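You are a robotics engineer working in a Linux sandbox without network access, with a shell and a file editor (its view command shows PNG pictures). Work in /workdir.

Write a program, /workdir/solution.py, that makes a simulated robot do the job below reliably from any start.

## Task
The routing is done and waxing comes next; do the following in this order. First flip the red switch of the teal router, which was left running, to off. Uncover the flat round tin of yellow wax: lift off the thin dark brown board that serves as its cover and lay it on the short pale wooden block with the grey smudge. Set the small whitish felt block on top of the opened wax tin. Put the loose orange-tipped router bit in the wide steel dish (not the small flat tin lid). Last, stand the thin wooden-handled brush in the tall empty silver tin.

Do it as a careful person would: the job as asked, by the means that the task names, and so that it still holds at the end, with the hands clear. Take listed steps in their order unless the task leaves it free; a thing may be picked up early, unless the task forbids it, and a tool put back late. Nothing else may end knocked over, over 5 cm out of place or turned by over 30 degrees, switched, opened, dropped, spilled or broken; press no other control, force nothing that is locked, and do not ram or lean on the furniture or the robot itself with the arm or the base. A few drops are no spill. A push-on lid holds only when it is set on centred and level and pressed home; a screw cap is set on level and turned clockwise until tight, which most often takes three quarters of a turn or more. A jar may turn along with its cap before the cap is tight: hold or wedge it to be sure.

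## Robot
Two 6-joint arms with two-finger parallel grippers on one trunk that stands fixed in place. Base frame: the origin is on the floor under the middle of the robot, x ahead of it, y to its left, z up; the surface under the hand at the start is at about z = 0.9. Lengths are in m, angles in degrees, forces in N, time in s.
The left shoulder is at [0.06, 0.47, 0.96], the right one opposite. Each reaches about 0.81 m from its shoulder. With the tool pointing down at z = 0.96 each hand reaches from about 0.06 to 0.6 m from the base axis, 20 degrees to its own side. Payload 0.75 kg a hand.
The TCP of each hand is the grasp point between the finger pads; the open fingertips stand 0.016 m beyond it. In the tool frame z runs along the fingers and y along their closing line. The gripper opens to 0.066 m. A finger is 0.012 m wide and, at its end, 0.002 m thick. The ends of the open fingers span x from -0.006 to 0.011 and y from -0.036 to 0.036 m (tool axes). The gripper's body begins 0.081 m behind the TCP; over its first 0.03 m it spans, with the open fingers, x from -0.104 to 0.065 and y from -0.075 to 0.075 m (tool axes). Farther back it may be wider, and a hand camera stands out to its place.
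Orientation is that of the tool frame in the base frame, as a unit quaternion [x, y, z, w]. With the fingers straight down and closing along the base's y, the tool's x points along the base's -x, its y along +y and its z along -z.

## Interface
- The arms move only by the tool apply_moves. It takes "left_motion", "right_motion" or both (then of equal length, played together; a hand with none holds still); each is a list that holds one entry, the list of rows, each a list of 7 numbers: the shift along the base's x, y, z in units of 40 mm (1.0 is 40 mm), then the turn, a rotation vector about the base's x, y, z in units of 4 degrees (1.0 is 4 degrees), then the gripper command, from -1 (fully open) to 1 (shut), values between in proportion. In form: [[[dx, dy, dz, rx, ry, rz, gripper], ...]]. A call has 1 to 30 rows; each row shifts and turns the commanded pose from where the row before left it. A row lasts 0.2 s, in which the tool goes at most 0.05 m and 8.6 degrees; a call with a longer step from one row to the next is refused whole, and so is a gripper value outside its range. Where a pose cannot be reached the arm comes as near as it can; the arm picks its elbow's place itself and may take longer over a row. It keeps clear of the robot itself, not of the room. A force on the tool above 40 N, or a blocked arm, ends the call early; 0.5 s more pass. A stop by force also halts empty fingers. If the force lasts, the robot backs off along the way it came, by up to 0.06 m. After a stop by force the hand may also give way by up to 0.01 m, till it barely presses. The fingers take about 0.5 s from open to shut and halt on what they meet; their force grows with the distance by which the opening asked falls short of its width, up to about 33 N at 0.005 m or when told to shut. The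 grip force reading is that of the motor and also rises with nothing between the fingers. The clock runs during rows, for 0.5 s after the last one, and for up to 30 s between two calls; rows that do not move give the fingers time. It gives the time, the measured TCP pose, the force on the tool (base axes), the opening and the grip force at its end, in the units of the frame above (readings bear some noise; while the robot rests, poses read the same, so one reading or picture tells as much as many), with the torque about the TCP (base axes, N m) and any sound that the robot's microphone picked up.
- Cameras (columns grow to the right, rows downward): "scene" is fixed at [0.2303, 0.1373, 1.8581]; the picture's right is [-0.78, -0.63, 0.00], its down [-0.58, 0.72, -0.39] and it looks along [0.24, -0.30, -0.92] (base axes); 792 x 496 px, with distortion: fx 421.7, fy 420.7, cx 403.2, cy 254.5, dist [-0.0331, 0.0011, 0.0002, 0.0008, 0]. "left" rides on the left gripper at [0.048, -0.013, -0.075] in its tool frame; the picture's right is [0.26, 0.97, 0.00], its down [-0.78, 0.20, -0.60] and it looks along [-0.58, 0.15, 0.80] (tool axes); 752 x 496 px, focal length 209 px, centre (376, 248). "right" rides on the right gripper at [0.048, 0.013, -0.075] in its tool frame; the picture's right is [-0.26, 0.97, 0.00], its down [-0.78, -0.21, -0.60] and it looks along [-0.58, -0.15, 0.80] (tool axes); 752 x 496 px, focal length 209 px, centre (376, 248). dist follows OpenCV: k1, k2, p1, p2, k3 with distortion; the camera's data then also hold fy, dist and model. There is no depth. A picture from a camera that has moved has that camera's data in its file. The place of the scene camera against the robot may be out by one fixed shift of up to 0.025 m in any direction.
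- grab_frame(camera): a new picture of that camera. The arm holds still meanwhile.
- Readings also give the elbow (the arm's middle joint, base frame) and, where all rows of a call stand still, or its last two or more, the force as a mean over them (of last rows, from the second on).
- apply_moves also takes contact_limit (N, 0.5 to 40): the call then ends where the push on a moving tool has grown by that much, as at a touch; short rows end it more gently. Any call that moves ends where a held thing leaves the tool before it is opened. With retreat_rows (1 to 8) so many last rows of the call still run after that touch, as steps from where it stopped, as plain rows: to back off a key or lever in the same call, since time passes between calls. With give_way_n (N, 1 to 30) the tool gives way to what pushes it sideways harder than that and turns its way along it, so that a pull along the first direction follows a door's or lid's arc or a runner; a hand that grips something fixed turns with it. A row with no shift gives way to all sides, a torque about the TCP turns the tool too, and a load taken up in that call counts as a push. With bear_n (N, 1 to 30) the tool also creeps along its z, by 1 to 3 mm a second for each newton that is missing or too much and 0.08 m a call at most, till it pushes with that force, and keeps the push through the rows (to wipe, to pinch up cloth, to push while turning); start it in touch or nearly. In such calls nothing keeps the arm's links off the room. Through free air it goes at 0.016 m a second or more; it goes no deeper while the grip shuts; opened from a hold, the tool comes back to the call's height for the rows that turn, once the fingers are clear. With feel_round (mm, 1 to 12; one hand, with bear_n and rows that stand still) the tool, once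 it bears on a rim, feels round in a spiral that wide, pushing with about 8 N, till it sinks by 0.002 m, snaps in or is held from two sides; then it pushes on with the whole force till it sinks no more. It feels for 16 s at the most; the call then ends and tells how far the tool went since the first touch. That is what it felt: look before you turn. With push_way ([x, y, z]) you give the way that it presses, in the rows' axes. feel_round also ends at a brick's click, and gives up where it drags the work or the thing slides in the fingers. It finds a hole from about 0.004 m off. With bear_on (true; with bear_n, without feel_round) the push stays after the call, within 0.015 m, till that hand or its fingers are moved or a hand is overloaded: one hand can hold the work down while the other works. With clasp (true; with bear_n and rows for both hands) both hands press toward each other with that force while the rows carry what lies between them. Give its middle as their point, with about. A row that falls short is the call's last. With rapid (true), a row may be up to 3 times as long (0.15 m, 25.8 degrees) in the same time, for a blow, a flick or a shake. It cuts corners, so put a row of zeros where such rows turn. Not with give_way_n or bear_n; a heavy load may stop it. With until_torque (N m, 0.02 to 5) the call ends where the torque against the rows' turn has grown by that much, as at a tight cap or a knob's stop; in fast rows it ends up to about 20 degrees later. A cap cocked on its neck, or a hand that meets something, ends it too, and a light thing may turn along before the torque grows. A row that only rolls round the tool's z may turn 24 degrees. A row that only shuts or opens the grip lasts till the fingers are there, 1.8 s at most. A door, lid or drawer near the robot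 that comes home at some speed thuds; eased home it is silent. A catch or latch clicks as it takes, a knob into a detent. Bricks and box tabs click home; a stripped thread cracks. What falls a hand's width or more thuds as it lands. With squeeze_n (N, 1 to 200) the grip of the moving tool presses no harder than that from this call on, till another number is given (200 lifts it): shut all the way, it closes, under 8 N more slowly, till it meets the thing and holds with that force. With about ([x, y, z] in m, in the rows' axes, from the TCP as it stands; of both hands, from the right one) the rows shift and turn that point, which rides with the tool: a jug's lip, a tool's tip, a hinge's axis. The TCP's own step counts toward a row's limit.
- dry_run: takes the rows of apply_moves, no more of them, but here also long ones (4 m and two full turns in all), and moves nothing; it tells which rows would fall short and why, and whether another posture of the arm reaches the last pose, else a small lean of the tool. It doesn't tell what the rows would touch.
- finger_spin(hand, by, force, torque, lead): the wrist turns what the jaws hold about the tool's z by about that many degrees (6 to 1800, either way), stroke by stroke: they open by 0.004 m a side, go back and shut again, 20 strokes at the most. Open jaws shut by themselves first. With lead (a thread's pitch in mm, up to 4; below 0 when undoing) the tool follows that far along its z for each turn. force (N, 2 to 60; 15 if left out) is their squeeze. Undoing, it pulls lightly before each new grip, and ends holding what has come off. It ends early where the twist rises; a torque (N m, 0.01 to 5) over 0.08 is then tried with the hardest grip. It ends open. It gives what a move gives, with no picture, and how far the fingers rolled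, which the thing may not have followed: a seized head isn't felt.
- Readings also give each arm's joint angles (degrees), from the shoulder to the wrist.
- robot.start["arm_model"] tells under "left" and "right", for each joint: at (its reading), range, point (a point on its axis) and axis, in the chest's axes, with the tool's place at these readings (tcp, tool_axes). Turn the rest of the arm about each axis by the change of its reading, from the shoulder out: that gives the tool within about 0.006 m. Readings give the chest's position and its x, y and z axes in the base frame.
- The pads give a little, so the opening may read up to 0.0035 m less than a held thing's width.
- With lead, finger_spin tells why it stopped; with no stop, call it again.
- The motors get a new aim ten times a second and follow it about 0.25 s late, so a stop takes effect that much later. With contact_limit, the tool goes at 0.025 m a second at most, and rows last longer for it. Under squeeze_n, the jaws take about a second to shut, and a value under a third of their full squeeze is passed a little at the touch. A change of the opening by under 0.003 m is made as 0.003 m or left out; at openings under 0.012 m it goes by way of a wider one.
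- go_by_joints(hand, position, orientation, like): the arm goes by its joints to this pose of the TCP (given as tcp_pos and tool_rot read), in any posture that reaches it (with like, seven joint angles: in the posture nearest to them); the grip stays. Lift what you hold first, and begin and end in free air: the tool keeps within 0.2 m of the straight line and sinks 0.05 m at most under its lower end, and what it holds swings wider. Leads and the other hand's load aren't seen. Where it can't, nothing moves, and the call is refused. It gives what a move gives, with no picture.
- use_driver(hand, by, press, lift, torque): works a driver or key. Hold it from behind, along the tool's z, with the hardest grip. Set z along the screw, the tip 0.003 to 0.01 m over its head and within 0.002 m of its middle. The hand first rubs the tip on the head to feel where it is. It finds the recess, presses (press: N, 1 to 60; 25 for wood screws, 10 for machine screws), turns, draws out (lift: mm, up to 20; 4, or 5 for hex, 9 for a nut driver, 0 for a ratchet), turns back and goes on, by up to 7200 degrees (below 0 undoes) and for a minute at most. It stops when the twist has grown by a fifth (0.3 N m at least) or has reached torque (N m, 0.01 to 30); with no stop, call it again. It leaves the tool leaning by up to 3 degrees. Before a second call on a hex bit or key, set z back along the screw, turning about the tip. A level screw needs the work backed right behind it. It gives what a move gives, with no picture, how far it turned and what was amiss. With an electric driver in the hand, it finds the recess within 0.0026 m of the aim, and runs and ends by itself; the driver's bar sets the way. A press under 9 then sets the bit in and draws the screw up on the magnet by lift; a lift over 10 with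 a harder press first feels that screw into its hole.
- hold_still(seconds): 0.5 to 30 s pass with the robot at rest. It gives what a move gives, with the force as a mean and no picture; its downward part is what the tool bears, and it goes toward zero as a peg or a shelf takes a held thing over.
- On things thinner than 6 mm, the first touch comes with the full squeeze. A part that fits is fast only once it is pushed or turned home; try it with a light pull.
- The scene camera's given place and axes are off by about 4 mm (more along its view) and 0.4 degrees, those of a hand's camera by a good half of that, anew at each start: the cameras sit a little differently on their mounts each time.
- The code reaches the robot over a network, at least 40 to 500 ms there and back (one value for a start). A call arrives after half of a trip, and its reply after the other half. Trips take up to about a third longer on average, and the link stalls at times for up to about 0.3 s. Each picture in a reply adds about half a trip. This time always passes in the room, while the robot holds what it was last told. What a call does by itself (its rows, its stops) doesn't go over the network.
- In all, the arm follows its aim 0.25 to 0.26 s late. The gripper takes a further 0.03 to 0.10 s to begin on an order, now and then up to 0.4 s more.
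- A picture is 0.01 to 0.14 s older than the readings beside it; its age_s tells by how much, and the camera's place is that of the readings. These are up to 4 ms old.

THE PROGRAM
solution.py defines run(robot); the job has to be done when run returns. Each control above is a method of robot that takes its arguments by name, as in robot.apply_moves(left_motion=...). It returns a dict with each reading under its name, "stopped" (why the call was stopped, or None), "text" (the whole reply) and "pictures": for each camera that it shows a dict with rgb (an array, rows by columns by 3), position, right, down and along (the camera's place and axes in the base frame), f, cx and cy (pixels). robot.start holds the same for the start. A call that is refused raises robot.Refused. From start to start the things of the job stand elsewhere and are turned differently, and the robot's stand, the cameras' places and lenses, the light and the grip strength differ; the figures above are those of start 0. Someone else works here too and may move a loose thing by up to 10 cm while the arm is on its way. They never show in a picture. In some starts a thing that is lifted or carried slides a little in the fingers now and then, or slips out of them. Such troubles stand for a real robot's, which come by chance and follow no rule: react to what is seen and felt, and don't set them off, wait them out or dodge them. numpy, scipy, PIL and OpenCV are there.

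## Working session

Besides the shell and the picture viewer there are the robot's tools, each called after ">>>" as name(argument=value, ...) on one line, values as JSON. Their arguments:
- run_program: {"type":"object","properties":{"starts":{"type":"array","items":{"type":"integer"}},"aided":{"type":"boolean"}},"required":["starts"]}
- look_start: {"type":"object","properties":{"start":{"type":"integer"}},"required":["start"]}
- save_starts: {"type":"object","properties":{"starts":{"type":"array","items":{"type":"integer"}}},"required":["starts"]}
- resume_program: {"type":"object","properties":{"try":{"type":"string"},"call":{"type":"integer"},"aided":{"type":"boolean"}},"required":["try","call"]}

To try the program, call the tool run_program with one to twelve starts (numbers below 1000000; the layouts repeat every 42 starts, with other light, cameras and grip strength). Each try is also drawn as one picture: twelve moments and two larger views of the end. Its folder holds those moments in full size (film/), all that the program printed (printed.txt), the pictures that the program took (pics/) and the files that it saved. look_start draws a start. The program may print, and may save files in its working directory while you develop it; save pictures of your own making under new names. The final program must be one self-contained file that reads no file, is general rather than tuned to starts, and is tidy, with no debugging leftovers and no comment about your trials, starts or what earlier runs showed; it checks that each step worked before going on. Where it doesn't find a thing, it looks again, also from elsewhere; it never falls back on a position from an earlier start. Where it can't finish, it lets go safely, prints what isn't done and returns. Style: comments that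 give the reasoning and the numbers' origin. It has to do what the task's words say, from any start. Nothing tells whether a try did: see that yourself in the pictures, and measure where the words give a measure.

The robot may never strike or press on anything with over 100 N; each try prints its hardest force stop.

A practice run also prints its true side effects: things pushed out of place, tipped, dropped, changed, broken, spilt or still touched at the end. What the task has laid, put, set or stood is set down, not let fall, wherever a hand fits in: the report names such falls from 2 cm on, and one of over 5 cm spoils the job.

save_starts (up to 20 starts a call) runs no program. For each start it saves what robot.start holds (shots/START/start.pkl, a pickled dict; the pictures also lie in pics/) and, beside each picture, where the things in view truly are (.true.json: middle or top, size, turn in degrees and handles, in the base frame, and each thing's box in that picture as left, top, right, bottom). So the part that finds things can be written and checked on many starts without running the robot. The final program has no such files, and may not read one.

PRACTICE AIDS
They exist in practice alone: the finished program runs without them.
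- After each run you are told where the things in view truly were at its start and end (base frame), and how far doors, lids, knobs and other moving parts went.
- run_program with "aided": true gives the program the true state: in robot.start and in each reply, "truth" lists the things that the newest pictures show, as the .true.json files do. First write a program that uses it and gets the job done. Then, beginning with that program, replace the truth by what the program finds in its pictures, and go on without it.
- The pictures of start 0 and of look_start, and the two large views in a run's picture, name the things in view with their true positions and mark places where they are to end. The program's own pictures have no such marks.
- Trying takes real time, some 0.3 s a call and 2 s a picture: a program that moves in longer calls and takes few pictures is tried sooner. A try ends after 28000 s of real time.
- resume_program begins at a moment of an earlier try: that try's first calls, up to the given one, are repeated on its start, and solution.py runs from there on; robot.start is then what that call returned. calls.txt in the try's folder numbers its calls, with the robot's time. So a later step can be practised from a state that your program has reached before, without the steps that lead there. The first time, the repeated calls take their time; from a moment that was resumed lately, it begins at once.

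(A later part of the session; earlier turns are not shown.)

```bash
cd /workdir && cat src/e_planner.py
```

```text
# ---------------------------------------------------------------- planning

DESTINATION = {'board': 'block', 'felt': 'wax tin', 'bit': 'dish', 'brush': 'tall tin'}
WIDTH = {'board': 0.05, 'felt': 0.045, 'bit': 0.018, 'brush': 0.013}        # where it is gripped
GAPE = {'board': WIDEST, 'felt': WIDEST, 'bit': 0.046, 'brush': 0.042}      # jaws on the way in and out
STAND_OFF = 0.07        # back along the fingers: from there the hand's camera sees the thing between them
ROOM = 0.02             # a gap that is safe with all errors of sight and motion together
UP = np.array([0.0, 0.0, 1.0])
# Out to the side and high: the scene camera sees past the arm, and the other arm has the bench to itself.
PARK = np.array([-35, -18, 80, 0, 112, -5]) * DEG
SWING = np.array([0.6, 0.6, 0.45, 0.2, 0.25, 0.12])     # how far each joint carries the hand, per radian

# Where a tool does its work, the way it goes on from there (as offsets), and where its load is to end.
Station = namedtuple('Station', 'cost side tool leg into', defaults=[None])
NOWHERE = Station(np.inf, None, None, None)


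def grasps(name, pose):
    """Ways to take a thing: the tool's poses, the thing's poses in the tool, and their drawbacks.

    The jaws close across the thing's narrow side (y) and may tilt about that line. For a thing in a
    corner they may also come skewed or, for the felt, canted sideways: closing squares it up.
    """
    standing = name == 'bit' and pose[2, 2] > 0.7
    # The board and felt are best held in the middle. The brush is held where 0.1 m of its handle
    # stays free to go into the tin. The bit is held by its head; standing, from any side.
    places = {'board': [0, -0.02, 0.02, -0.04, 0.04], 'felt': [0, -0.01, 0.01, -0.02, 0.02],
              'brush': [0.03, 0.052, 0, -0.04, -0.07], 'bit': [0]}[name]
    skews = np.arange(0, 180, 15) if standing else [0, -12, 12, -24, 24] if name == 'felt' else [0, -10, 10]
    along, skew, cant, tilt, flip = combinations(places, np.array(skews) * DEG, [0, -0.16, 0.16] if name == 'felt' else [0],
                                                 np.arange(-72, 73, 8) * DEG, [0, np.pi])
    drawback = 2 * ((along - places[0]) / SKINS[name][:, 0].max()) ** 2 + 0.5 * tilt ** 2 + 8 * np.abs(cant)
    if standing:
        pose = pose @ turn('z', skew)
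        seat = pose @ shift(z=0.02)
    else:
        drawback += (skew / (12 * DEG)) ** 2
        if name == 'bit':       # lying, it is spun about its axis so that x points down
            pose = pose @ turn('z', np.arctan2(-pose[2, 1], -pose[2, 0]))
        seat = (pose @ shift(z=0.02) @ turn('y', -90 * DEG) if name == 'bit' else pose @ shift(along)) @ turn('z', skew)
    # The lower corner of the 12 mm wide fingertips goes to 1 mm over the board's underside (the tin
    # is below), 5 mm over the felt's (less for the lower finger when canted), and right down to the
    # bench for the brush, which is 8 mm thin. The bit's head lies 7 mm inside the tips.
    lowest = {'board': -0.005, 'felt': -0.005, 'brush': -0.004, 'bit': -0.008}[name]
    inside = 0.007 if name == 'bit' else 0.0
    height = lowest + 0.005 * np.abs(np.sin(tilt)) + inside * np.cos(tilt) + 0.008 * np.abs(cant)
    tools = (seat @ shift(z=np.maximum(height, 0) if name == 'bit' else height) @ turn('x', cant)
             @ pointing(0.0, tilt, flip) @ shift(-PAD_X, 0, inside - TIP))
    return tools, squared(inv(tools) @ pose), drawback


def squared(grips):
    """A thing's poses in the tool once the pads have centred it and turned its sides parallel to them."""
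    across = grips[..., :3, 1]
    axis = np.cross(across, np.sign(across[..., 1:2]) * [0, 1, 0])
    turned = Rotation.from_rotvec(unit(axis) * np.arcsin(length(axis))[..., None]).as_matrix()
    tips = np.array([PAD_X, 0, TIP])
    offset = np.einsum('...ij,...j->...i', turned, grips[..., :3, 3] - tips)
    return pose_of((tips + offset) * [1, 0, 1], turned @ grips[..., :3, :3])


def settled(name, poses, level):
    """The poses moved up or down till the thing just touches a surface at this level."""
    return shift(z=level - place(poses, SKINS[name])[..., 2].min(-1)) @ poses


def goals(name, destination):
    """Poses in which a thing may be let go at its destination, and their drawbacks."""
    over = shift(*destination[:3, 3]) @ turn('z', np.arctan2(destination[1, 0], destination[0, 0]))
    yaws = np.arange(0, 360, 15) * DEG
    if name == 'board':         # best along the block and in its middle
        yaw, slide, lean = combinations(yaws, [0, -0.025, 0.025], np.array([0, -6, 6]) * DEG)
        poses = settled(name, over @ shift(slide) @ turn('z', yaw) @ turn('y', lean), BLOCK_TOP)
        return poses, 1.2 * np.abs(np.sin(yaw)) + 30 * np.abs(slide) + 15 * np.abs(lean)
    if name == 'felt':
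        yaw, lean = combinations(yaws, np.array([0, -8, 8, -16, 16]) * DEG)
        return settled(name, over @ turn('z', yaw) @ turn('y', lean), WAX_TOP), 8 * np.abs(lean)
    if name == 'bit':           # laid down: on its 6 mm shank it would topple as the jaws open
        yaw, lean = combinations(yaws, np.array([-90, -80, -70, -60, 60, 70, 80, 90]) * DEG)
        poses = settled(name, over @ turn('z', yaw) @ turn('y', lean) @ shift(z=-0.01), DISH_FLOOR)
        return poses, 5 * np.cos(lean) ** 2
    # Bristles up. Crossing the tin's axis at half its depth, the handle keeps off both rim and wall.
    yaw, lean = combinations(yaws, np.array([0, -9, 9, -18, 18]) * DEG)
    poses = settled(name, over @ turn('z', yaw) @ turn('y', lean - 90 * DEG) @ shift(0.086 - 0.042), TIN_FLOOR)
    return poses, 6 * lean ** 2


def strain(joints):
    """How awkward postures are: near the joints' ends or with the forearm rolled over; inf if impossible."""
    margin = np.minimum(joints - LOWEST, HIGHEST - joints)
    cost = (np.clip(1 - margin / (15 * DEG), 0, 1) ** 2).sum(-1) + 0.15 * joints[..., 3] ** 2
    return np.where(margin.min(-1) < 0, np.inf, cost)


def smooth(joints):
    """Whether no joint leaps along a way (the last axis but one), as it would round its range's end."""
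    return np.abs(np.diff(joints, axis=-2)).max((-1, -2)) < 50 * DEG


def tightness(gaps, room):
    return np.clip(1 - gaps / room, 0, None) ** 2


def cheapest(bounds, full_cost, batch, patience):
    """The index with the least full cost, and that cost, given lower bounds; None if all are inf."""
    order = np.argsort(bounds)[:np.isfinite(bounds).sum()]
    best, least = None, np.inf
    for first in range(0, min(len(order), 12 * patience), batch):
        some = order[first:first + batch]
        if bounds[some[0]] >= least - 0.2 - first / patience:   # the longer the search, the less is left to gain
            break
        costs = full_cost(some)
        if costs.min() < least:
            best, least = some[costs.argmin()], costs.min()
    return best, least


class Planner:
    """Chooses grasps, set-downs, viewpoints and ways, all in true joints and poses."""

    def __init__(self, belief):
        self.belief = belief
        self.whim = 0       # grows with each failure, so that a plan that failed is not simply repeated

    def bias(self, side, tools, like):
        """What counts against tool poses besides their merits: chance, and being far from one already reached."""
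        bias = self.whim * self.belief.random.random(len(tools))
        return bias if like is None else np.minimum(60 * apart(tools, like.tool), 2) + 2 * (side != like.side)

    def joints(self, side, tools):
        return joints_for(side, shift(*-self.belief.errors[side][6:]) @ tools)

    def distances(self, points, name):
        """From points to a thing, as far as they are within twice ROOM of it."""
        pose = self.belief.where(name)
        extent = place(pose, SKINS[name])
        near = ((points > extent.min(0) - 2 * ROOM) & (points < extent.max(0) + 2 * ROOM)).all(-1)
        distance, local = np.full(near.shape, 2 * ROOM), place(inv(pose), points[near])
        distance[near] = np.min([solid.distance(local) for solid in self.belief.shapes[name]], 0)
        return distance

    def gaps(self, side, joints, opening, load=None, grips=None, touch=()):
        """The gap (up to twice ROOM) to the bench, the clutter and each thing, for each set of joints.

        What is listed in touch may be met by the fingertips and the load, but not by the rest.
        """
        belief = self.belief
        _, fore, tool = links(side, joints.reshape(-1, 6))
        hand = gripper_skin(opening)
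        hand = hand[np.argsort(hand[:, 2])]
        firm = len(FOREARM_SKIN) + (hand[:, 2] < -0.012).sum()
        parts = [place(fore, FOREARM_SKIN), place(tool, hand)]
        if load:
            parts.append(place(tool @ np.broadcast_to(grips, joints.shape[:-1] + (4, 4)).reshape(-1, 4, 4), SKINS[load]))
        cloud = np.concatenate(parts, 1) + belief.errors[side][6:]
        # The load may start out touching its neighbours, so it is granted the error of sight.
        slack = np.where(np.arange(cloud.shape[1]) < len(FOREARM_SKIN) + len(hand), 0, 0.005)
        gaps = [(cloud[..., 2] - BENCH + slack)[:, :firm if 'bench' in touch else None].min(1),
                np.maximum(belief.clutter_distance(cloud).min(1), 0.008)]       # known only roughly: never a bar
        for name in belief.things():
            if name != load and name not in belief.holder:
                some = slice(firm if name in touch else None)
                gaps.append((self.distances(cloud[:, some], name) + slack[some]).min(1))
        return np.minimum(gaps, 2 * ROOM).T.reshape(joints.shape[:-1] + (-1,))

    def leg_cost(self, side, tools, offsets, *hand):
        """The cost of straight legs from tool poses through these offsets (pose, step, xyz)."""
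        joints = self.joints(side, shift(*np.moveaxis(offsets, -1, 0)) @ tools[:, None])
        gaps = self.gaps(side, joints, *hand).min(1)
        cost = strain(joints).max(1) / 2 + 6 * tightness(gaps, ROOM).sum(1)
        return np.where((gaps.min(1) > 0.002) & smooth(joints), cost, np.inf)

    def station_cost(self, side, name, tools, grips, into=None):
        """The cost of taking or leaving a thing at tool poses, and the loaded leg's best corners for each.

        The empty hand comes or goes along its fingers; the load goes up, and back if something is overhead.
        """
        back = -tools[:, None, :3, 2]
        touch = ('bench', name, into or ('wax tin' if name == 'board' else None))
        cost = self.leg_cost(side, tools, back * np.array([[0], [0.015], [0.04], [STAND_OFF]]), GAPE[name], None, None, touch)
        steps = np.array([[0], [0.3], [0.6], [1]])
        if into == 'tall tin':      # along the brush, till its end is 25 mm over the rim
            ways = [(tools @ grips)[:, None, :3, 0] * (0.012 + 0.098 * steps)]
        else:
            ways = [0.012 * UP + 0.05 * steps * unit(way) for way in (UP + 0 * back, back, back * [1, 1, 0] + 0.1 * UP)]
        loaded = np.full((len(ways), len(tools)), np.inf)
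        for i, way in enumerate(ways[:1 if into == 'dish' else None]):
            worth = np.isfinite(cost) & (loaded.min(0) > 1)
            if worth.any():
                loaded[i, worth] = 0.2 * i + self.leg_cost(side, tools[worth], way[worth], WIDTH[name], name,
                                                           grips[worth, None], touch)
        return cost + loaded.min(0), np.array(ways)[loaded.argmin(0), np.arange(len(tools))][:, [0, -1]]

    def bound(self, side, tools):
        """A quick lower bound of station_cost."""
        return (strain(self.joints(side, tools @ shift(z=-STAND_OFF))) + strain(self.joints(side, tools))) / 2

    def pick(self, name, targets, into, like=None):
        """The best station to take a thing so that it can be left at one of the targets.

        With like, a station that the hand has already gone to, those near it are preferred.
        """
        best = NOWHERE
        for side in SIDES:
            tools, grips, costs = grasps(name, self.belief.where(name))
            costs = costs + self.bias(side, tools, like)
            usable = np.isfinite(self.bound(side, tools))
            tools, grips, costs = tools[usable], grips[usable], costs[usable]
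            _, firsts, kind = np.unique(grips.reshape(-1, 16).round(3), axis=0, return_index=True, return_inverse=True)
            onward = (self.bound(side, targets[0] @ inv(grips[firsts])[:, None]) + targets[1]).min(1, initial=np.inf)[kind]
            legs, leaving = np.zeros((len(tools), 2, 3)), {}

            def full_cost(some):
                cost, legs[some] = self.station_cost(side, name, tools[some], grips[some])
                cost += costs[some]
                total = np.full(len(some), np.inf)
                for k in np.argsort(cost + onward[some])[:6]:
                    if cost[k] + onward[some[k]] < min(best.cost, total.min() - 0.2):
                        key = kind[some[k]]
                        leaving[key] = leaving.get(key) or self.leave(side, name, grips[some[k]], targets, into)
                        total[k] = cost[k] + leaving[key].cost
                return total

            bounds = costs + self.bound(side, tools) + onward
            i, cost = cheapest(np.where(bounds < best.cost, bounds, np.inf), full_cost, 40, 200)
            if cost < best.cost:
                best = Station(cost, side, tools[i], legs[i], into)
        return best

    def leave(self, side, name, grip, targets, into, like=None):
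        """The best station to let go of a thing that is held like this."""
        tools = targets[0] @ inv(grip)
        flaws = targets[1] + (self.bias(side, tools, like) if like else 0)
        legs = np.zeros((len(tools), 2, 3))

        def full_cost(some):
            cost, legs[some] = self.station_cost(side, name, tools[some], np.tile(grip, (len(some), 1, 1)), into)
            return cost + flaws[some]

        i, cost = cheapest(self.bound(side, tools) + flaws, full_cost, 6, 20)
        return NOWHERE if i is None else Station(cost, side, tools[i], legs[i], into)

    def choose(self, name, plan):
        """Plan for the thing's destination or, if that is awkward, for a stopover on the bench."""
        targets = goals(name, self.belief.where(DESTINATION[name]))
        best = plan(targets, DESTINATION[name])
        if best.cost > 4:
            stopover = plan(self.stopovers(name, targets), 'bench')
            best = stopover if stopover.cost + 3 + 3 * self.whim < best.cost else best
        return best

    def stopovers(self, name, targets):
        """Poses on free bench where a thing can be put down and taken anew, and the cost of going on from each."""
        belief = self.belief
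        x, y, yaw = combinations(np.arange(0.36, 0.7, 0.04), np.arange(-0.4, 0.41, 0.04), np.arange(0, 360, 30) * DEG)
        poses = shift(x, y) @ turn('z', yaw) @ resting(name, lean=BIT_LYING if name == 'bit' else np.eye(4))
        skins = place(poses, SKINS[name])
        gaps = np.min([belief.clutter_distance(skins)] + [self.distances(skins, other) for other in belief.things()
                                                          if other != name], (0, 2))
        poses = poses[(gaps > 1.7 * ROOM) & belief.mapped(belief.bare, skins).all(1)]
        _, grips, drawback = grasps(name, np.eye(4) if name != 'bit' else BIT_LYING)
        grips, drawback = grips[drawback < 0.7], drawback[drawback < 0.7]
        flaws = np.min([self.bound(side, poses[:, None] @ inv(grips)) + drawback
                        + (self.bound(side, targets[0] @ inv(grips)[:, None]) + targets[1]).min(1) for side in SIDES], (0, 2))
        # The router is the one tall thing: beside it the hand has no choice of how to come.
        flaws += 8 * tightness(length((poses - belief.where('router'))[:, :2, 3]), 0.25)
        best = np.argsort(flaws)[:150]
        return poses[best], flaws[best]

    def flip(self, like=None):
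        """The best station for the shut fingertips over the switch; its leg is the stroke downwards."""
        # The tips come between the paddle (0.147 m up) and the collar (0.168), 10 mm off the housing,
        # and go down and a little outwards, for leverage, to where the paddle's top is when it is off.
        azimuth, tilt, roll = (a * DEG for a in combinations(np.arange(-45, 46, 15), np.arange(50, 91, 5), np.arange(0, 360, 30)))
        tools = self.belief.where('router') @ shift(-0.046, 0, 0.157) @ pointing(azimuth, tilt, roll) @ shift(-PAD_X, 0, -TIP)
        drawback = 2 * azimuth ** 2 + 4 * (tilt - 65 * DEG) ** 2 + 0.7 * np.cos(roll) ** 2
        stroke, best = rotate(self.belief.where('router'), np.array([-0.004, 0, -0.026])), NOWHERE
        for side in SIDES:
            flaws = drawback + self.bias(side, tools, like)

            def full_cost(some):
                back = -tools[some, None, :3, 2]
                way = back * np.array([[STAND_OFF], [0.03], [0], [0]]) + np.array([[0], [0], [0], [1]]) * stroke
                return (flaws[some] + self.leg_cost(side, tools[some], way, 0, None, None, ['router'])
                        + self.leg_cost(side, tools[some], back * [[STAND_OFF], [0.06]], WIDEST))

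            i, cost = cheapest(self.bound(side, tools) + flaws, full_cost, 20, 100)
            if cost < best.cost:
                best = Station(cost, side, tools[i], stroke)
        return best

    def drag(self, name, like=None):
        """The best station to slide a flat thing out of a corner, with the shut fingertips pressed on its top."""
        belief, pose = self.belief, self.belief.where(name)
        others = [other for other in belief.things() if other != name]
        heading, far = combinations(np.arange(0, 360, 15) * DEG, [0.04, 0.07, 0.1, 0.13])
        ways = far[:, None] * np.c_[np.cos(heading), np.sin(heading), 0 * far]
        swept = place(pose, SKINS[name]) + (ways[:, None] * np.linspace(0.15, 1, 7)[:, None])[:, :, None]
        gaps = np.min([belief.clutter_distance(swept)] + [self.distances(swept, other) for other in others], (0, 3))
        merit = (6 * far + 2 * tightness(gaps, ROOM / 2).max(1) + 3 * tightness(gaps[:, -1], 2 * ROOM)
                 + 25 * tightness(length((pose[:3, 3] + ways - belief.where('router')[:3, 3])[:, :2]), 0.2))
        # The bench is known to go on where it has been seen bare, and under the thing itself.
        on_bench = belief.mapped(belief.bare, swept[:, -1]).mean(1) > 0.6
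        usable = np.flatnonzero(on_bench & (gaps.min(1) > -0.001))
        usable = usable[np.argsort(merit[usable])[:8]]
        way, along, azimuth, tilt, roll = combinations(usable, [0, -0.015, 0.015], np.arange(0, 360, 20) * DEG,
                                                       np.array([15, 30, 45, 55]) * DEG, np.arange(0, 360, 90) * DEG)
        spots = (pose @ shift(along, 0, SKINS[name][:, 2].max() + 0.005 * np.sin(tilt) * np.abs(np.cos(roll))))[:, :3, 3]
        tools, best = shift(*spots.T) @ pointing(azimuth, tilt, roll) @ shift(-PAD_X, 0, -TIP), NOWHERE
        for side in SIDES:
            flaws = merit[way] + 60 * np.abs(along) + tilt ** 2 + self.bias(side, tools, like)

            def full_cost(some):
                back, onward = -tools[some, None, :3, 2], ways[way[some], None]
                legs = [back * [[STAND_OFF], [0.03]], onward * [[0], [0.3], [0.6], [1]], onward + back * STAND_OFF]
                return (flaws[some] + self.leg_cost(side, tools[some], np.hstack(legs), 0, None, None, [name, 'bench'])
                        + self.leg_cost(side, tools[some], back * [[STAND_OFF], [0.06]], WIDEST) / 2)

            i, cost = cheapest(self.bound(side, tools) + flaws, full_cost, 40, 200)
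            if cost < best.cost:
                best = Station(cost, side, tools[i], ways[way[i]])
        return best

    def peek(self, station, name):
        """Joints near a set-down from which the hand's camera sees the destination past load and fingers."""
        belief, side = self.belief, station.side
        offsets = np.array(combinations(*[np.arange(-0.12, 0.121, 0.03)] * 2, [0, 0.04, 0.08]))
        tools = shift(*(station.leg[1][:, None] + offsets)) @ station.tool
        rim = place(belief.where(station.into), SKINS[station.into][SKINS[station.into][:, 2] > 0][::2])
        points, camera = place(inv(tools), rim).reshape(-1, 3), belief.poses[side + ' camera']
        seen = place(inv(camera), points)
        shown = (np.abs(seen[:, :2]) < seen[:, 2:] * [1.6, 1.05]).all(1)      # the field of view, less a margin
        for solid, pose in ([(solid, belief.poses[name]) for solid in SHAPES[name]]
                            + [(FINGERS[s], shift(y=s * WIDTH[name] / 2)) for s in FINGERS]):
            shown &= ~solid.hides(place(inv(pose), camera[None, :3, 3])[0], place(inv(pose), points))
        joints = self.joints(side, tools)
        flaws = 5 * np.maximum(0.85 - shown.reshape(len(tools), -1).mean(1), 0) + 8 * length(offsets.T) + strain(joints) / 2
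        i, _ = cheapest(flaws, lambda some: flaws[some] + 10 * tightness(
            self.gaps(side, joints[some], WIDTH[name], name, belief.poses[name]), 1.5 * ROOM).sum(1), 10, 100)
        return joints[i]

    def viewpoint(self, side, point):
        """Joints from which this hand's camera sees a point from above; None if there are none."""
        azimuth, tilt, away = combinations(np.arange(-120, 121, 15) * DEG, np.array([0, 15, 30, 45]) * DEG, [0.16, 0.22, 0.28])
        joints = self.joints(side, shift(*point) @ pointing(azimuth, tilt) @ shift(0.03, 0, -away))
        flaws = strain(joints) + tilt + 6 * np.abs(away - 0.2) + self.whim * self.belief.random.random(len(tilt))
        for i in np.argsort(flaws)[:np.isfinite(flaws).sum()]:
            eye = (tool_at(side, joints[i]) @ self.belief.mount[side])[None, :3, 3]
            hidden = any(solid.hides(place(inv(pose), eye)[0], place(inv(pose), point[None]))[0]
                         for owner, solid, pose in self.belief.blockers(None) if owner == 'router')
            if not hidden and self.gaps(side, joints[i][None], WIDEST).min() > 1.9 * ROOM:
                return joints[i]

    def route(self, side, goal, *hand):
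        """Joint waypoints to the goal (up and back, across, down again), and the least gap between the ends."""
        def gaps_along(a, b):
            way = np.linspace(a, b, int(length((b - a) * SWING) / 0.02) + 2)
            return self.gaps(side, way, *hand).min(1)

        def cost(a, b):
            gaps = gaps_along(a, b)
            return length((b - a) * SWING) * (3 + (30 * tightness(gaps, 2 * ROOM) + 600 * tightness(gaps, 0.012)).mean())

        def detours(joints):
            tool = tool_at(side, joints)
            up, back = combinations([0, 0.04, 0.09, 0.15, 0.22], [0, 0.07, 0.15])
            offsets = np.outer(UP, up) + np.outer(unit((shoulder(side) - tool[:3, 3]) * [1, 1, 0]), back)
            vias = np.vstack([joints, np.clip(joints_for(side, shift(*offsets[:, 1:]) @ tool), LOWEST, HIGHEST), PARK])
            return vias, np.array([cost(joints, via) for via in vias])

        start = self.belief.true_joints(side)
        (outs, out_costs), (ins, in_costs) = detours(start), detours(goal)
        a, b = combinations(np.arange(len(outs)), np.arange(len(ins)))
        ends = out_costs[a] + in_costs[b]
        i, _ = cheapest(ends + 3 * length((outs[a] - ins[b]) * SWING),
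                        lambda some: ends[some] + cost(outs[a[some[0]]], ins[b[some[0]]]), 1, 200)
        way = [start, outs[a[i]], ins[b[i]], goal]
        gaps = np.concatenate([gaps_along(*leg) for leg in zip(way, way[1:])])
        return np.array(way[1:]), gaps.min() - min(0, gaps[0], gaps[-1])
```

```bash
cd /workdir && cat src/f_arms.py src/z_dev.py build.py; python3 build.py dev; ls runs
```

```text
# ---------------------------------------------------------------- moving

class Trouble(Exception):
    """Something did not go as planned."""


ROW_UNITS = np.array([0.04] * 3 + [4 * DEG] * 3)
BRISK, STEADY, GENTLE = 0.75, 0.35, 0.14                # paces, as shares of the longest step a row may take


def play_and_droop(joints):
    """How far short of its command friction stops each joint, and how far the arm's weight turns it on.

    Measured by stepping each joint to and fro. At the shoulder both grow with the wrist's reach.
    """
    reach = UPPER_ARM * np.sin(joints[1] + CRANK) + FOREARM * np.sin(joints[1] + joints[2])
    return np.array([[0.1, 0.48 + 1.45 * reach, 0.38, 0.12, 0.18, 0.1], [0, 3.1 * reach, 0.3, 0, 0, 0]]) * DEG


def row_share(steps):
    return np.maximum(length(steps[:, :3]) / 0.05, length(steps[:, 3:]) / (8.6 * DEG))


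class Arms:
    """Turns ways in true joints into rows that make up for the joints' errors and play."""

    def __init__(self, robot, belief, planner):
        self.robot, self.belief, self.planner = robot, belief, planner
        self.slack = {side: np.zeros(6) for side in SIDES}      # where each command stands in the play, -1 to 1
        self.clicked = False
        self.jaws = {side: -1.0 for side in SIDES}

    def send(self, side, steps):
        rows = np.c_[steps / ROW_UNITS, np.full(len(steps), self.jaws[side])]
        reply = self.robot.apply_moves(**{side + '_motion': [rows.tolist()]})
        self.belief.read(reply)
        self.clicked |= 'click' in reply['text']
        if reply['stopped']:
            self.slack[side] = np.zeros(6)
            raise Trouble(reply['stopped'])

    def set_jaws(self, side, opening):
        jaws = 1 - 2 * opening / WIDEST
        if jaws != self.jaws[side]:
            self.jaws[side] = jaws
            self.send(side, np.zeros((2, 6)))

    def follow(self, side, waypoints, pace):
        """Go through these joints, easing in and out."""
        corners = np.vstack([self.belief.joints[side], waypoints - self.belief.errors[side][:6]])
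        way = np.vstack([np.linspace(a, b, 20, endpoint=False) for a, b in zip(corners, corners[1:])] + [corners[-1]])
        tools = tool_at(side, way)
        sizes = np.maximum(row_share(step_between(tools[:-1], tools[1:])), np.abs(np.diff(way, axis=0)).max(1) / (12 * DEG))
        marks = np.r_[0, np.cumsum(sizes + 1e-9)]
        count = int(marks[-1] / pace) + 3
        speeds = np.minimum(np.minimum(np.arange(count), np.arange(count)[::-1]) + 0.5, 2)
        way = np.stack([np.interp(np.r_[0, np.cumsum(speeds)] / speeds.sum(), marks / marks[-1], q) for q in way.T], -1)
        slack = [self.slack[side]]
        for step in np.diff(way, axis=0):       # a joint that turns back by 0.1 degrees has its play taken up
            slack.append(np.clip(slack[-1] + 2 * step / (0.1 * DEG), -1, 1))
        play, droop = np.moveaxis([play_and_droop(joints) for joints in way], 1, 0)
        aims = tool_at(side, way + play * slack - droop)
        steps = step_between(aims[:-1], aims[1:])
        parts = np.ceil(row_share(steps) / 0.97 + 1e-9).astype(int)
        steps = np.repeat(steps / parts[:, None], parts, 0)
        self.slack[side] = slack[-1]
        for rows in np.array_split(steps, (len(steps) + 29) // 30):
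            self.send(side, rows)

    def reach(self, side, tool, pace=GENTLE, within=0.002, tries=3):
        """Go straight to a tool pose, and correct what is left; returns how far off it stays."""
        for _ in range(tries):
            here = self.belief.where(side)
            if apart(here, tool) > within:
                joints = self.planner.joints(side, bend(here, np.outer([0.25, 0.5, 0.75, 1], step_between(here, tool))))
                if not smooth(np.vstack([self.belief.true_joints(side), joints])):
                    raise Trouble('the arm has no straight way there')
                self.follow(side, joints, pace)
            miss = apart(self.belief.where(side), tool)
            if miss > 0.012:        # more than friction explains: pushing on would only press harder
                break
        return miss

    def press_till_click(self, side, lowest):
        """Move the command on downwards, about 5 N at a time, and a last time after the click; then take it back."""
        step, count = np.array([[0, 0, -0.0025, 0, 0, 0]] * 2), 0
        while count < 7 and self.belief.where(side)[2, 3] > lowest:
            count, done = count + 1, self.clicked
            self.send(side, step)
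            if done:
                break
        self.send(side, -step * count)

    def travel(self, side, goal):
        """Go to these joints by a free way, with whatever the hand holds."""
        belief = self.belief
        if length((goal - belief.true_joints(side)) * SWING) > 0.004:
            load = belief.load(side)
            waypoints, gap = self.planner.route(side, goal, belief.opening[side], load, belief.poses.get(load))
            if gap < -0.001:
                raise Trouble('no free way for the %s arm' % side)
            self.follow(side, waypoints, BRISK if gap > ROOM else STEADY)

    def park(self, *sides):
        for side in sides or SIDES:
            if length((PARK - self.belief.true_joints(side)) * SWING) > 0.06:
                self.travel(side, PARK)


# ================= dev wrapper
import pickle, time, traceback
np.set_printoptions(precision=2, suppress=True, linewidth=220)
_TN={'router':'plunge router','board':'walnut scrap','wax tin':'open wax tin','block':'maple offcut','dish':'steel parts dish','tall tin':'brush tin','bit':'widest router bit','brush':'glue brush','felt':'hard felt block'}
_print=print; _DBG=open('dbg.txt','w')
def print(*a,**k):
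    _print(*a,file=_DBG,flush=True)
    if a and isinstance(a[0],str) and any(w in a[0] for w in('TROUBLE','STOPPED','END','All done','Not done','Traceback')): _print(*a)
_LOG=[]; _S={'n':0,'truth':{}, 't':0}
def _snap(B):
    d={k:copy.deepcopy(v) for k,v in B.__dict__.items() if k not in('shapes','clutter','bare','random')}
    d['off']=B.shapes['router'][-1] is PADDLE_OFF; d['used']=B.shapes['felt'] is USED_FELT
    return d
class _Robot:
    def __init__(s,r): s.r=r; s.start=r.start; s.Refused=r.Refused
    def __getattr__(s,k):
        def f(**kw):
            r=getattr(s.r,k)(**kw); _S['n']+=1; _S['t']=r.get('t',_S['t'])
            if 'truth' in r: _S['truth']={x['name']:x for x in r['truth']}
            _LOG.append(('call',_S['n'],k,kw,{a:(b if a!='pictures' else {c:{u:v for u,v in p.items() if u!='rgb'} for c,p in b.items()}) for a,b in r.items()}))
            if r.get('stopped'): print('   STOPPED',_S['n'],r['stopped'])
            extra=[l for l in r.get('text','').split('\n') if not l.startswith(('left','right','chest','t:','taken'))]
            if extra: print('   TEXT',_S['n'],extra)
            return r
        return f
_observe=Belief.observe
def _obs(B,camera,picture,wanted=(),everywhere=False):
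    sn=_snap(B); t=time.process_time(); old={n:B.where(n) for n in B.things()}
    view,seen=_observe(B,camera,picture,wanted,everywhere)
    _LOG.append(('obs',_S['n'],camera,sn,wanted,everywhere,seen,_snap(B)))
    o=''
    for n in SHAPES:
        if n in B.poses and (n in wanted or n in B.holder):
            m,sh=view.match(n,B.shapes[n],B.where(n)); x=_S['truth'].get(_TN[n]); mv=apart(old[n],B.where(n))*1e3 if n in old else 99
            if len(wanted)>3 and n in seen and mv<10 and n!=wanted[0] and (not x or length((B.where(n)[:3,3]-x['centre'])[:2])<.008): continue
            if len(wanted)>3 and sh<.15 and n not in B.missing: continue
            e=np.round((B.where(n)[:3,3]-x['centre']+[0,0,.105*(n=='router')])*1e3).astype(int) if x else ''
            o+=f" {n}{'' if n in seen else '?'}{'!' if n in B.missing else ''} {m:.2f}/{sh:.1f} mv{mv:.0f} e{e}"
    print(f"{_S['n']:3d} t{_S['t']:.0f} look {camera} {time.process_time()-t:.1f}s",o,'UNKNOWN %s'%[n for n in SHAPES if n not in B.poses] if len(B.things())<9 else '',flush=True)
    return view,seen
Belief.observe=_obs
_reach=Arms.reach
def _rch(A,side,tool,*a,**k):
    n=_S['n']; m=_reach(A,side,tool,*a,**k); e=step_between(tool,A.belief.where(side))
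    print(f"{_S['n']:3d}   reach x{_S['n']-n} miss {m*1e3:.1f}",np.round(e[:3]*1e3,1),'F',_LOG[-1][4].get(side+'_contact_force') if _LOG[-1][0]=='call' else '')
    return m
Arms.reach=_rch
_jaws=Arms.set_jaws
def _jw(A,side,o):
    n=_S['n']; _jaws(A,side,o)
    if _S['n']>n and o==0: print(f"{_S['n']:3d}   shut {A.belief.opening[side]*1e3:.1f}")
Arms.set_jaws=_jw
def _desc(P,st): return 'NOWHERE' if st is NOWHERE else '%s cost %.1f az %.0f tilt %.0f q %s into %s leg %s'%(st.side,st.cost,np.arctan2(st.tool[1,2],st.tool[0,2])/DEG,np.arccos(-st.tool[2,2])/DEG,np.round(P.joints(st.side,st.tool)/DEG).astype(int),st.into,np.round(np.reshape(st.leg,(-1,3))[-1]*1e3).astype(int))
def _wrap(k):
    f=getattr(Planner,k)
    def g(P,*a,**kw):
        t=time.process_time(); _S['d']=_S.get('d',0)+1
        try: r=f(P,*a,**kw)
        finally: _S['d']-=1
        if not _S['d']:
            if k=='route': print(f"{_S['n']:3d}   route {a[0]} gap {r[1]*1e3:.0f} {time.process_time()-t:.1f}s")
            else: print(f"{_S['n']:3d} {k} {a[0] if k=='pick' else ''} {_desc(P,r)} {time.process_time()-t:.1f}s")
        return r
    setattr(Planner,k,g)
for _k in('pick','leave','flip','route','drag'): _wrap(_k)
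_tinit=Trouble.__init__
def _ti(s,*a): print(f"{_S['n']:3d} TROUBLE",*a); _tinit(s,*a)
Trouble.__init__=_ti
_run=run
def run(robot):
    t=time.time(); st=robot.start
    _LOG.append(('call',0,'start',{},{a:(b if a!='pictures' else {c:{u:v for u,v in p.items() if u!='rgb'} for c,p in b.items()}) for a,b in st.items()}))
    try: _run(_Robot(robot))
    except Exception: print(traceback.format_exc())
    finally:
        pickle.dump(_LOG,open('log.pkl','wb')); print('END sim %.0f real %.0f cpu %.0f'%(_S['t'],time.time()-t,time.process_time()))
import sys,glob
parts=sorted(glob.glob('/workdir/src/[a-y]_*.py'))
src=''.join(open(p).read() for p in parts)
open('/workdir/sol.py','w').write(src)
mode=sys.argv[1] if len(sys.argv)>1 else ''
if mode=='dev': open('/workdir/solution.py','w').write(src+'\n\n'+open('/workdir/src/z_dev.py').read())
if mode=='final': open('/workdir/solution.py','w').write(src)
003_start0
004_start13
005_start13
006_start2
007_start1
007_start4
007_start5
008_start5
```

>>> run_program(starts=[1,4,0,18], aided=true)

```text
start 1: the program ran to its end; ended at 191 s after 84 calls; force stops 10, the hardest at 40 N; side effects: none; picture: runs/009_start1/film.png
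truly, at the start (base frame, m): router switch middle [0.504, 0.0, 1.04], turned to 24.0 degrees (shut -24.0, open 24.0); walnut scrap middle [0.46, 0.19, 0.936], turned -90.0 degrees; maple offcut middle [0.711, 0.305, 0.91], turned 150.0 degrees; hard felt block middle [0.435, 0.031, 0.91], turned -134.0 degrees; open wax tin middle [0.46, 0.19, 0.915], turned -90.0 degrees; widest router bit middle [0.469, -0.059, 0.93], turned -13.0 degrees; steel parts dish middle [0.382, -0.24, 0.921], turned -165.0 degrees; glue brush middle [0.326, 0.005, 0.904], turned -99.0 degrees; brush tin middle [0.634, -0.31, 0.942], turned 57.0 degrees; blue-banded battery middle [0.55, 0.0, 1.099], turned -90.0 degrees; plunge router middle [0.55, 0.0, 1.005], turned -90.0 degrees; router base middle [0.549, -0.001, 0.912], slid to -0.0 (shut 0.0, open 0.014)
truly, at the end (base frame, m): router switch middle [0.504, 0.0, 1.03], turned to -24.0 degrees (shut -24.0, open 24.0); walnut scrap middle [0.564, 0.268, 0.906], turned -30.0 degrees; maple offcut middle [0.711, 0.305, 0.91], turned 150.0 degrees; hard felt block middle [0.435, 0.031, 0.91], turned -134.0 degrees; open wax tin middle [0.467, 0.188, 0.915], turned -93.0 degrees; widest router bit middle [0.469, -0.059, 0.93], turned -13.0 degrees; steel parts dish middle [0.382, -0.24, 0.921], turned -165.0 degrees; glue brush middle [0.326, 0.005, 0.904], turned -99.0 degrees; brush tin middle [0.634, -0.31, 0.942], turned 57.0 degrees; glue-specked bar clamp middle [0.366, 0.636, 0.917], turned -95.0 degrees; glue-specked bar clamp trigger middle [0.379, 0.592, 0.917], turned to -0.0 degrees (shut 0.0, open 20.0); glue-specked bar clamp release lever middle [0.388, 0.629, 0.917], turned to -0.0 degrees (shut 0.0, open 10.0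); steel rule middle [0.46, 0.657, 0.921], turned -148.0 degrees; glue-specked bar clamp bar middle [0.5, 0.646, 0.917], slid to 0.1159 (shut 0.0, open 0.198)
truly, parts that move: router switch turns from -24 (shut) to 24 (open) degrees: 24 at the start, -24 to 24 on the way, -24 at the end; router base slides from 0 (shut) to 14 (open) mm: -0 at the start, -0 to 0.2 on the way, -0 at the end; glue-specked bar clamp trigger turns from 0 (shut) to 20 (open) degrees: -0 at the start, -0 to -0 on the way, -0 at the end; glue-specked bar clamp release lever turns from 0 (shut) to 10 (open) degrees: -0 at the start, -0 to -0 on the way, -0 at the end; glue-specked bar clamp bar slides from 0 (shut) to 198 (open) mm: 115.9 at the start, 115.9 to 115.9 on the way, 115.9 at the end; router bit turns from 0 (shut) to 360 (open) degrees: 106471 at the start, 106471 to 217630 on the way, 217630 at the end
ded pose is now the measured one
 65 TROUBLE stopped in row 7 (left hand): the force on the tool passed its limit at 40 N (the readings are from after the stop); the commanded pose is now the measured one
   STOPPED 66 stopped in row 3 (left hand): the force on the tool passed its limit at 40 N (the readings are from after the stop); the commanded pose is now the measured one
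 66 TROUBLE stopped in row 3 (left hand): the force on the tool passed its limit at 40 N (the readings are from after the stop); the commanded pose is now the measured one
   STOPPED 67 stopped in row 4 (left hand): the force on the tool passed its limit at 40 N (the readings are from after the stop); the commanded pose is now the measured one
 67 TROUBLE stopped in row 4 (left hand): the force on the tool passed its limit at 40 N (the readings are from after the stop); the commanded pose is now the measured one
   STOPPED 68 stopped in row 4 (left hand): the force on the tool passed its limit at 40 N (the readings are from after the stop); the commanded pose is now the measured one
 68 TROUBLE stopped in row 4 (left hand): the force on the tool passed its limit at 40 N (the readings are from after the stop); the commanded pose is now the measured one
   STOPPED 69 stopped in row 4 (left hand): the force on the tool passed its limit at 40 N (the readings are from after the stop); the commanded pose is now the measured one
 69 TROUBLE stopped in row 4 (left hand): the force on the tool passed its limit at 40 N (the readings are from after the stop); the commanded pose is now the measured one
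   STOPPED 71 stopped in row 4 (left hand): the force on the tool passed its limit at 40 N (the readings are from after the stop); the commanded pose is now the measured one
 71 TROUBLE stopped in row 4 (left hand): the force on the tool passed its limit at 40 N (the readings are from after the stop); the commanded pose is now the measured one
   STOPPED 73 stopped in row 4 (left hand): the force on the tool passed its limit at 40 N (the readings are from after the stop); the commanded pose is now the measured one
 73 TROUBLE stopped in row 4 (left hand): the force on the tool passed its limit at 40 N (the readings are from after the stop); the commanded pose is now the measured one
Not done: move the board to the block, move the felt to the wax tin, move the bit to the dish, move the brush to the tall tin, check the board, check the felt, check the bit, check the brush
END sim 191 real 252 cpu 23

start 4: the program ran to its end; ended at 318 s after 159 calls; force stops 0; side effects: none; picture: runs/009_start4/film.png
truly, at the start (base frame, m): router switch middle [0.554, 0.05, 1.04], turned to 24.0 degrees (shut -24.0, open 24.0); walnut scrap middle [0.51, 0.24, 0.936], turned -90.0 degrees; maple offcut middle [0.639, 0.21, 0.91], turned -100.0 degrees; hard felt block middle [0.515, 0.062, 0.91], turned 99.0 degrees; open wax tin middle [0.51, 0.24, 0.915], turned -90.0 degrees; widest router bit middle [0.422, -0.074, 0.93], turned 120.0 degrees; steel parts dish middle [0.46, -0.289, 0.921], turned 174.0 degrees; glue brush middle [0.432, 0.096, 0.904], turned -73.0 degrees; brush tin middle [0.681, -0.248, 0.942], turned 99.0 degrees; glue-specked bar clamp middle [0.416, 0.686, 0.917], turned -95.0 degrees; glue-specked bar clamp trigger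 middle [0.429, 0.642, 0.917], turned to -0.0 degrees (shut 0.0, open 20.0); glue-specked bar clamp release lever middle [0.438, 0.679, 0.917], turned to -0.0 degrees (shut 0.0, open 10.0); steel rule middle [0.51, 0.707, 0.921], turned -148.0 degrees; glue-specked bar clamp bar middle [0.55, 0.696, 0.917], slid to 0.1159 (shut 0.0, open 0.198); blue-banded battery middle [0.6, 0.05, 1.099], turned -90.0 degrees; plunge router middle [0.6, 0.05, 1.005], turned -90.0 degrees
truly, at the end (base frame, m): router switch middle [0.554, 0.049, 1.03], turned to -24.0 degrees (shut -24.0, open 24.0); walnut scrap middle [0.64, 0.208, 0.926], turned -55.0 degrees; maple offcut middle [0.64, 0.21, 0.91], turned -100.0 degrees; hard felt block middle [0.504, 0.234, 0.94], turned 152.0 degrees; open wax tin middle [0.509, 0.233, 0.915], turned -88.0 degrees; widest router bit middle [0.466, -0.292, 0.923], turned -166.0 degrees; steel parts dish middle [0.46, -0.289, 0.921], turned 174.0 degrees; glue brush middle [0.661, -0.246, 0.979], turned 172.0 degrees; brush tin middle [0.682, -0.248, 0.942], turned 100.0 degrees
truly, parts that move: router switch turns from -24 (shut) to 24 (open) degrees: 24 at the start, -24 to 24 on the way, -24 at the end; glue-specked bar clamp trigger turns from 0 (shut) to 20 (open) degrees: -0 at the start, -0 to -0 on the way, -0 at the end; glue-specked bar clamp release lever turns from 0 (shut) to 10 (open) degrees: -0 at the start, -0 to -0 on the way, -0 at the end; glue-specked bar clamp bar slides from 0 (shut) to 198 (open) mm: 115.9 at the start, 115.9 to 115.9 on the way, 115.9 at the end; router base slides from 0 (shut) to 14 (open) mm: -0 at the start, -0 to 1.9 on the way, -0 at the end; router bit turns from 0 (shut) to 360 (open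) degrees: 181970 at the start, 181970 to 206122 on the way, 206122 at the end
   STOPPED 34 stopped in row 6 (left hand): the held thing left the tool; the commanded pose is now the measured one
 34 TROUBLE stopped in row 6 (left hand): the held thing left the tool; the commanded pose is now the measured one
   STOPPED 45 stopped in row 5 (left hand): the held thing left the tool; the commanded pose is now the measured one
 45 TROUBLE stopped in row 5 (left hand): the held thing left the tool; the commanded pose is now the measured one
   STOPPED 124 stopped in row 6 (right hand): the held thing left the tool; the commanded pose is now the measured one
124 TROUBLE stopped in row 6 (right hand): the held thing left the tool; the commanded pose is now the measured one
All done.
END sim 306 real 393 cpu 60

start 0: the program ran to its end; ended at 190 s after 93 calls; force stops 8, the hardest at 40 N; side effects: none; picture: runs/009_start0/film.png
truly, at the start (base frame, m): router switch middle [0.504, -0.05, 1.04], turned to 24.0 degrees (shut -24.0, open 24.0); walnut scrap middle [0.46, 0.14, 0.936], turned -90.0 degrees; maple offcut middle [0.661, 0.181, 0.91], turned -21.0 degrees; hard felt block middle [0.534, 0.04, 0.91], turned -141.0 degrees; open wax tin middle [0.46, 0.14, 0.915], turned -90.0 degrees; widest router bit middle [0.365, -0.176, 0.93], turned -23.0 degrees; steel parts dish middle [0.428, -0.304, 0.921], turned -176.0 degrees; glue brush middle [0.52, -0.188, 0.904], turned 176.0 degrees; brush tin middle [0.727, -0.248, 0.942], turned -32.0 degrees; blue-banded battery middle [0.55, -0.05, 1.099], turned -90.0 degrees; plunge router middle [0.55, -0.05, 1.005], turned -90.0 degrees; router base middle [0.549, -0.051, 0.912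], slid to -0.0 (shut 0.0, open 0.014)
truly, at the end (base frame, m): router switch middle [0.504, -0.05, 1.03], turned to -24.0 degrees (shut -24.0, open 24.0); walnut scrap middle [0.41, 0.353, 0.906], turned -150.0 degrees; maple offcut middle [0.661, 0.181, 0.91], turned -21.0 degrees; hard felt block middle [0.534, 0.04, 0.91], turned -141.0 degrees; open wax tin middle [0.463, 0.139, 0.915], turned -91.0 degrees; widest router bit middle [0.365, -0.176, 0.93], turned -23.0 degrees; steel parts dish middle [0.428, -0.304, 0.921], turned -176.0 degrees; glue brush middle [0.52, -0.188, 0.904], turned 176.0 degrees; brush tin middle [0.727, -0.248, 0.942], turned -32.0 degrees; glue-specked bar clamp middle [0.366, 0.586, 0.917], turned -95.0 degrees; glue-specked bar clamp trigger middle [0.379, 0.542, 0.917], turned to -0.0 degrees (shut 0.0, open 20.0); glue-specked bar clamp bar middle [0.5, 0.596, 0.917], slid to 0.1159 (shut 0.0, open 0.198)
truly, parts that move: router switch turns from -24 (shut) to 24 (open) degrees: 24 at the start, -24 to 24 on the way, -24 at the end; router base slides from 0 (shut) to 14 (open) mm: -0 at the start, -0 to -0 on the way, -0 at the end; glue-specked bar clamp release lever turns from 0 (shut) to 10 (open) degrees: -0 at the start, -0 to -0 on the way, -0 at the end; glue-specked bar clamp trigger turns from 0 (shut) to 20 (open) degrees: -0 at the start, -0 to -0 on the way, -0 at the end; glue-specked bar clamp bar slides from 0 (shut) to 198 (open) mm: 115.9 at the start, 115.9 to 115.9 on the way, 115.9 at the end; router bit turns from 0 (shut) to 360 (open) degrees: 102047 at the start, 102047 to 193284 on the way, 193284 at the end
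ded pose is now the measured one
 47 TROUBLE stopped in row 4 (left hand): the force on the tool passed its limit at 40 N (the readings are from after the stop); the commanded pose is now the measured one
   STOPPED 55 stopped in row 4 (left hand): the force on the tool passed its limit at 40 N (the readings are from after the stop); the commanded pose is now the measured one
 55 TROUBLE stopped in row 4 (left hand): the force on the tool passed its limit at 40 N (the readings are from after the stop); the commanded pose is now the measured one
   STOPPED 56 stopped in row 3 (left hand): the force on the tool passed its limit at 40 N (the readings are from after the stop); the commanded pose is now the measured one
 56 TROUBLE stopped in row 3 (left hand): the force on the tool passed its limit at 40 N (the readings are from after the stop); the commanded pose is now the measured one
   STOPPED 64 stopped in row 4 (left hand): the force on the tool passed its limit at 40 N (the readings are from after the stop); the commanded pose is now the measured one
 64 TROUBLE stopped in row 4 (left hand): the force on the tool passed its limit at 40 N (the readings are from after the stop); the commanded pose is now the measured one
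   STOPPED 65 stopped in row 3 (left hand): the force on the tool passed its limit at 40 N (the readings are from after the stop); the commanded pose is now the measured one
 65 TROUBLE stopped in row 3 (left hand): the force on the tool passed its limit at 40 N (the readings are from after the stop); the commanded pose is now the measured one
   STOPPED 73 stopped in row 4 (left hand): the force on the tool passed its limit at 40 N (the readings are from after the stop); the commanded pose is now the measured one
 73 TROUBLE stopped in row 4 (left hand): the force on the tool passed its limit at 40 N (the readings are from after the stop); the commanded pose is now the measured one
   STOPPED 81 stopped in row 4 (left hand): the force on the tool passed its limit at 40 N (the readings are from after the stop); the commanded pose is now the measured one
 81 TROUBLE stopped in row 4 (left hand): the force on the tool passed its limit at 40 N (the readings are from after the stop); the commanded pose is now the measured one
Not done: move the board to the block, move the felt to the wax tin, move the bit to the dish, move the brush to the tall tin, check the board, check the felt, check the bit, check the brush
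END sim 190 real 263 cpu 26

start 18: the program ran to its end; ended at 301 s after 151 calls; force stops 0; side effects: none; picture: runs/009_start18/film.png
truly, at the start (base frame, m): router switch middle [0.504, 0.0, 1.04], turned to 24.0 degrees (shut -24.0, open 24.0); walnut scrap middle [0.46, 0.19, 0.936], turned -90.0 degrees; maple offcut middle [0.681, 0.239, 0.91], turned 118.0 degrees; hard felt block middle [0.552, 0.157, 0.91], turned 165.0 degrees; open wax tin middle [0.46, 0.19, 0.915], turned -90.0 degrees; widest router bit middle [0.418, -0.123, 0.93], turned -112.0 degrees; steel parts dish middle [0.422, -0.341, 0.921], turned -10.0 degrees; glue brush middle [0.385, 0.018, 0.904], turned 28.0 degrees; brush tin middle [0.698, -0.186, 0.942], turned -10.0 degrees; glue-specked bar clamp trigger middle [0.379, 0.592, 0.917], turned to -0.0 degrees (shut 0.0, open 20.0); glue-specked bar clamp middle [0.366, 0.636, 0.917], turned -95.0 degrees; glue-specked bar clamp release lever middle [0.388, 0.629, 0.917], turned to -0.0 degrees (shut 0.0, open 10.0); blue-banded battery middle [0.55, 0.0, 1.099], turned -90.0 degrees; steel rule middle [0.46, 0.657, 0.921], turned -148.0 degrees; plunge router middle [0.55, 0.0, 1.005], turned -90.0 degrees; glue-specked bar clamp bar middle [0.5, 0.646, 0.917], slid to 0.1159 (shut 0.0, open 0.198)
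truly, at the end (base frame, m): router switch middle [0.504, 0.0, 1.03], turned to -24.0 degrees (shut -24.0, open 24.0); walnut scrap middle [0.684, 0.242, 0.926], turned -32.0 degrees; maple offcut middle [0.682, 0.241, 0.91], turned 118.0 degrees; hard felt block middle [0.464, 0.187, 0.94], turned 144.0 degrees; open wax tin middle [0.468, 0.188, 0.915], turned -94.0 degrees; widest router bit middle [0.412, -0.338, 0.923], turned -136.0 degrees; steel parts dish middle [0.422, -0.341, 0.921], turned -10.0 degrees; glue brush middle [0.68, -0.196, 0.978], turned -151.0 degrees; brush tin middle [0.698, -0.186, 0.942], turned -10.0 degrees; glue-specked bar clamp middle [0.366, 0.636, 0.917], turned -95.0 degrees; glue-specked bar clamp trigger middle [0.379, 0.592, 0.917], turned to -0.0 degrees (shut 0.0, open 20.0); glue-specked bar clamp release lever middle [0.388, 0.629, 0.917], turned to -0.0 degrees (shut 0.0, open 10.0); steel rule middle [0.46, 0.657, 0.921], turned -148.0 degrees; glue-specked bar clamp bar middle [0.5, 0.646, 0.917], slid to 0.1159 (shut 0.0, open 0.198)
truly, parts that move: router switch turns from -24 (shut) to 24 (open) degrees: 24 at the start, -24 to 24 on the way, -24 at the end; glue-specked bar clamp trigger turns from 0 (shut) to 20 (open) degrees: -0 at the start, -0 to -0 on the way, -0 at the end; glue-specked bar clamp release lever turns from 0 (shut) to 10 (open) degrees: -0 at the start, -0 to -0 on the way, -0 at the end; glue-specked bar clamp bar slides from 0 (shut) to 198 (open) mm: 115.9 at the start, 115.9 to 115.9 on the way, 115.9 at the end; router base slides from 0 (shut) to 14 (open) mm: -0 at the start, -0 to -0 on the way, -0 at the end; router bit turns from 0 (shut) to 360 (open) degrees: 94463.9 at the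 start, 94463.9 to 199004 on the way, 199004 at the end
All done.
END sim 286 real 369 cpu 56
```

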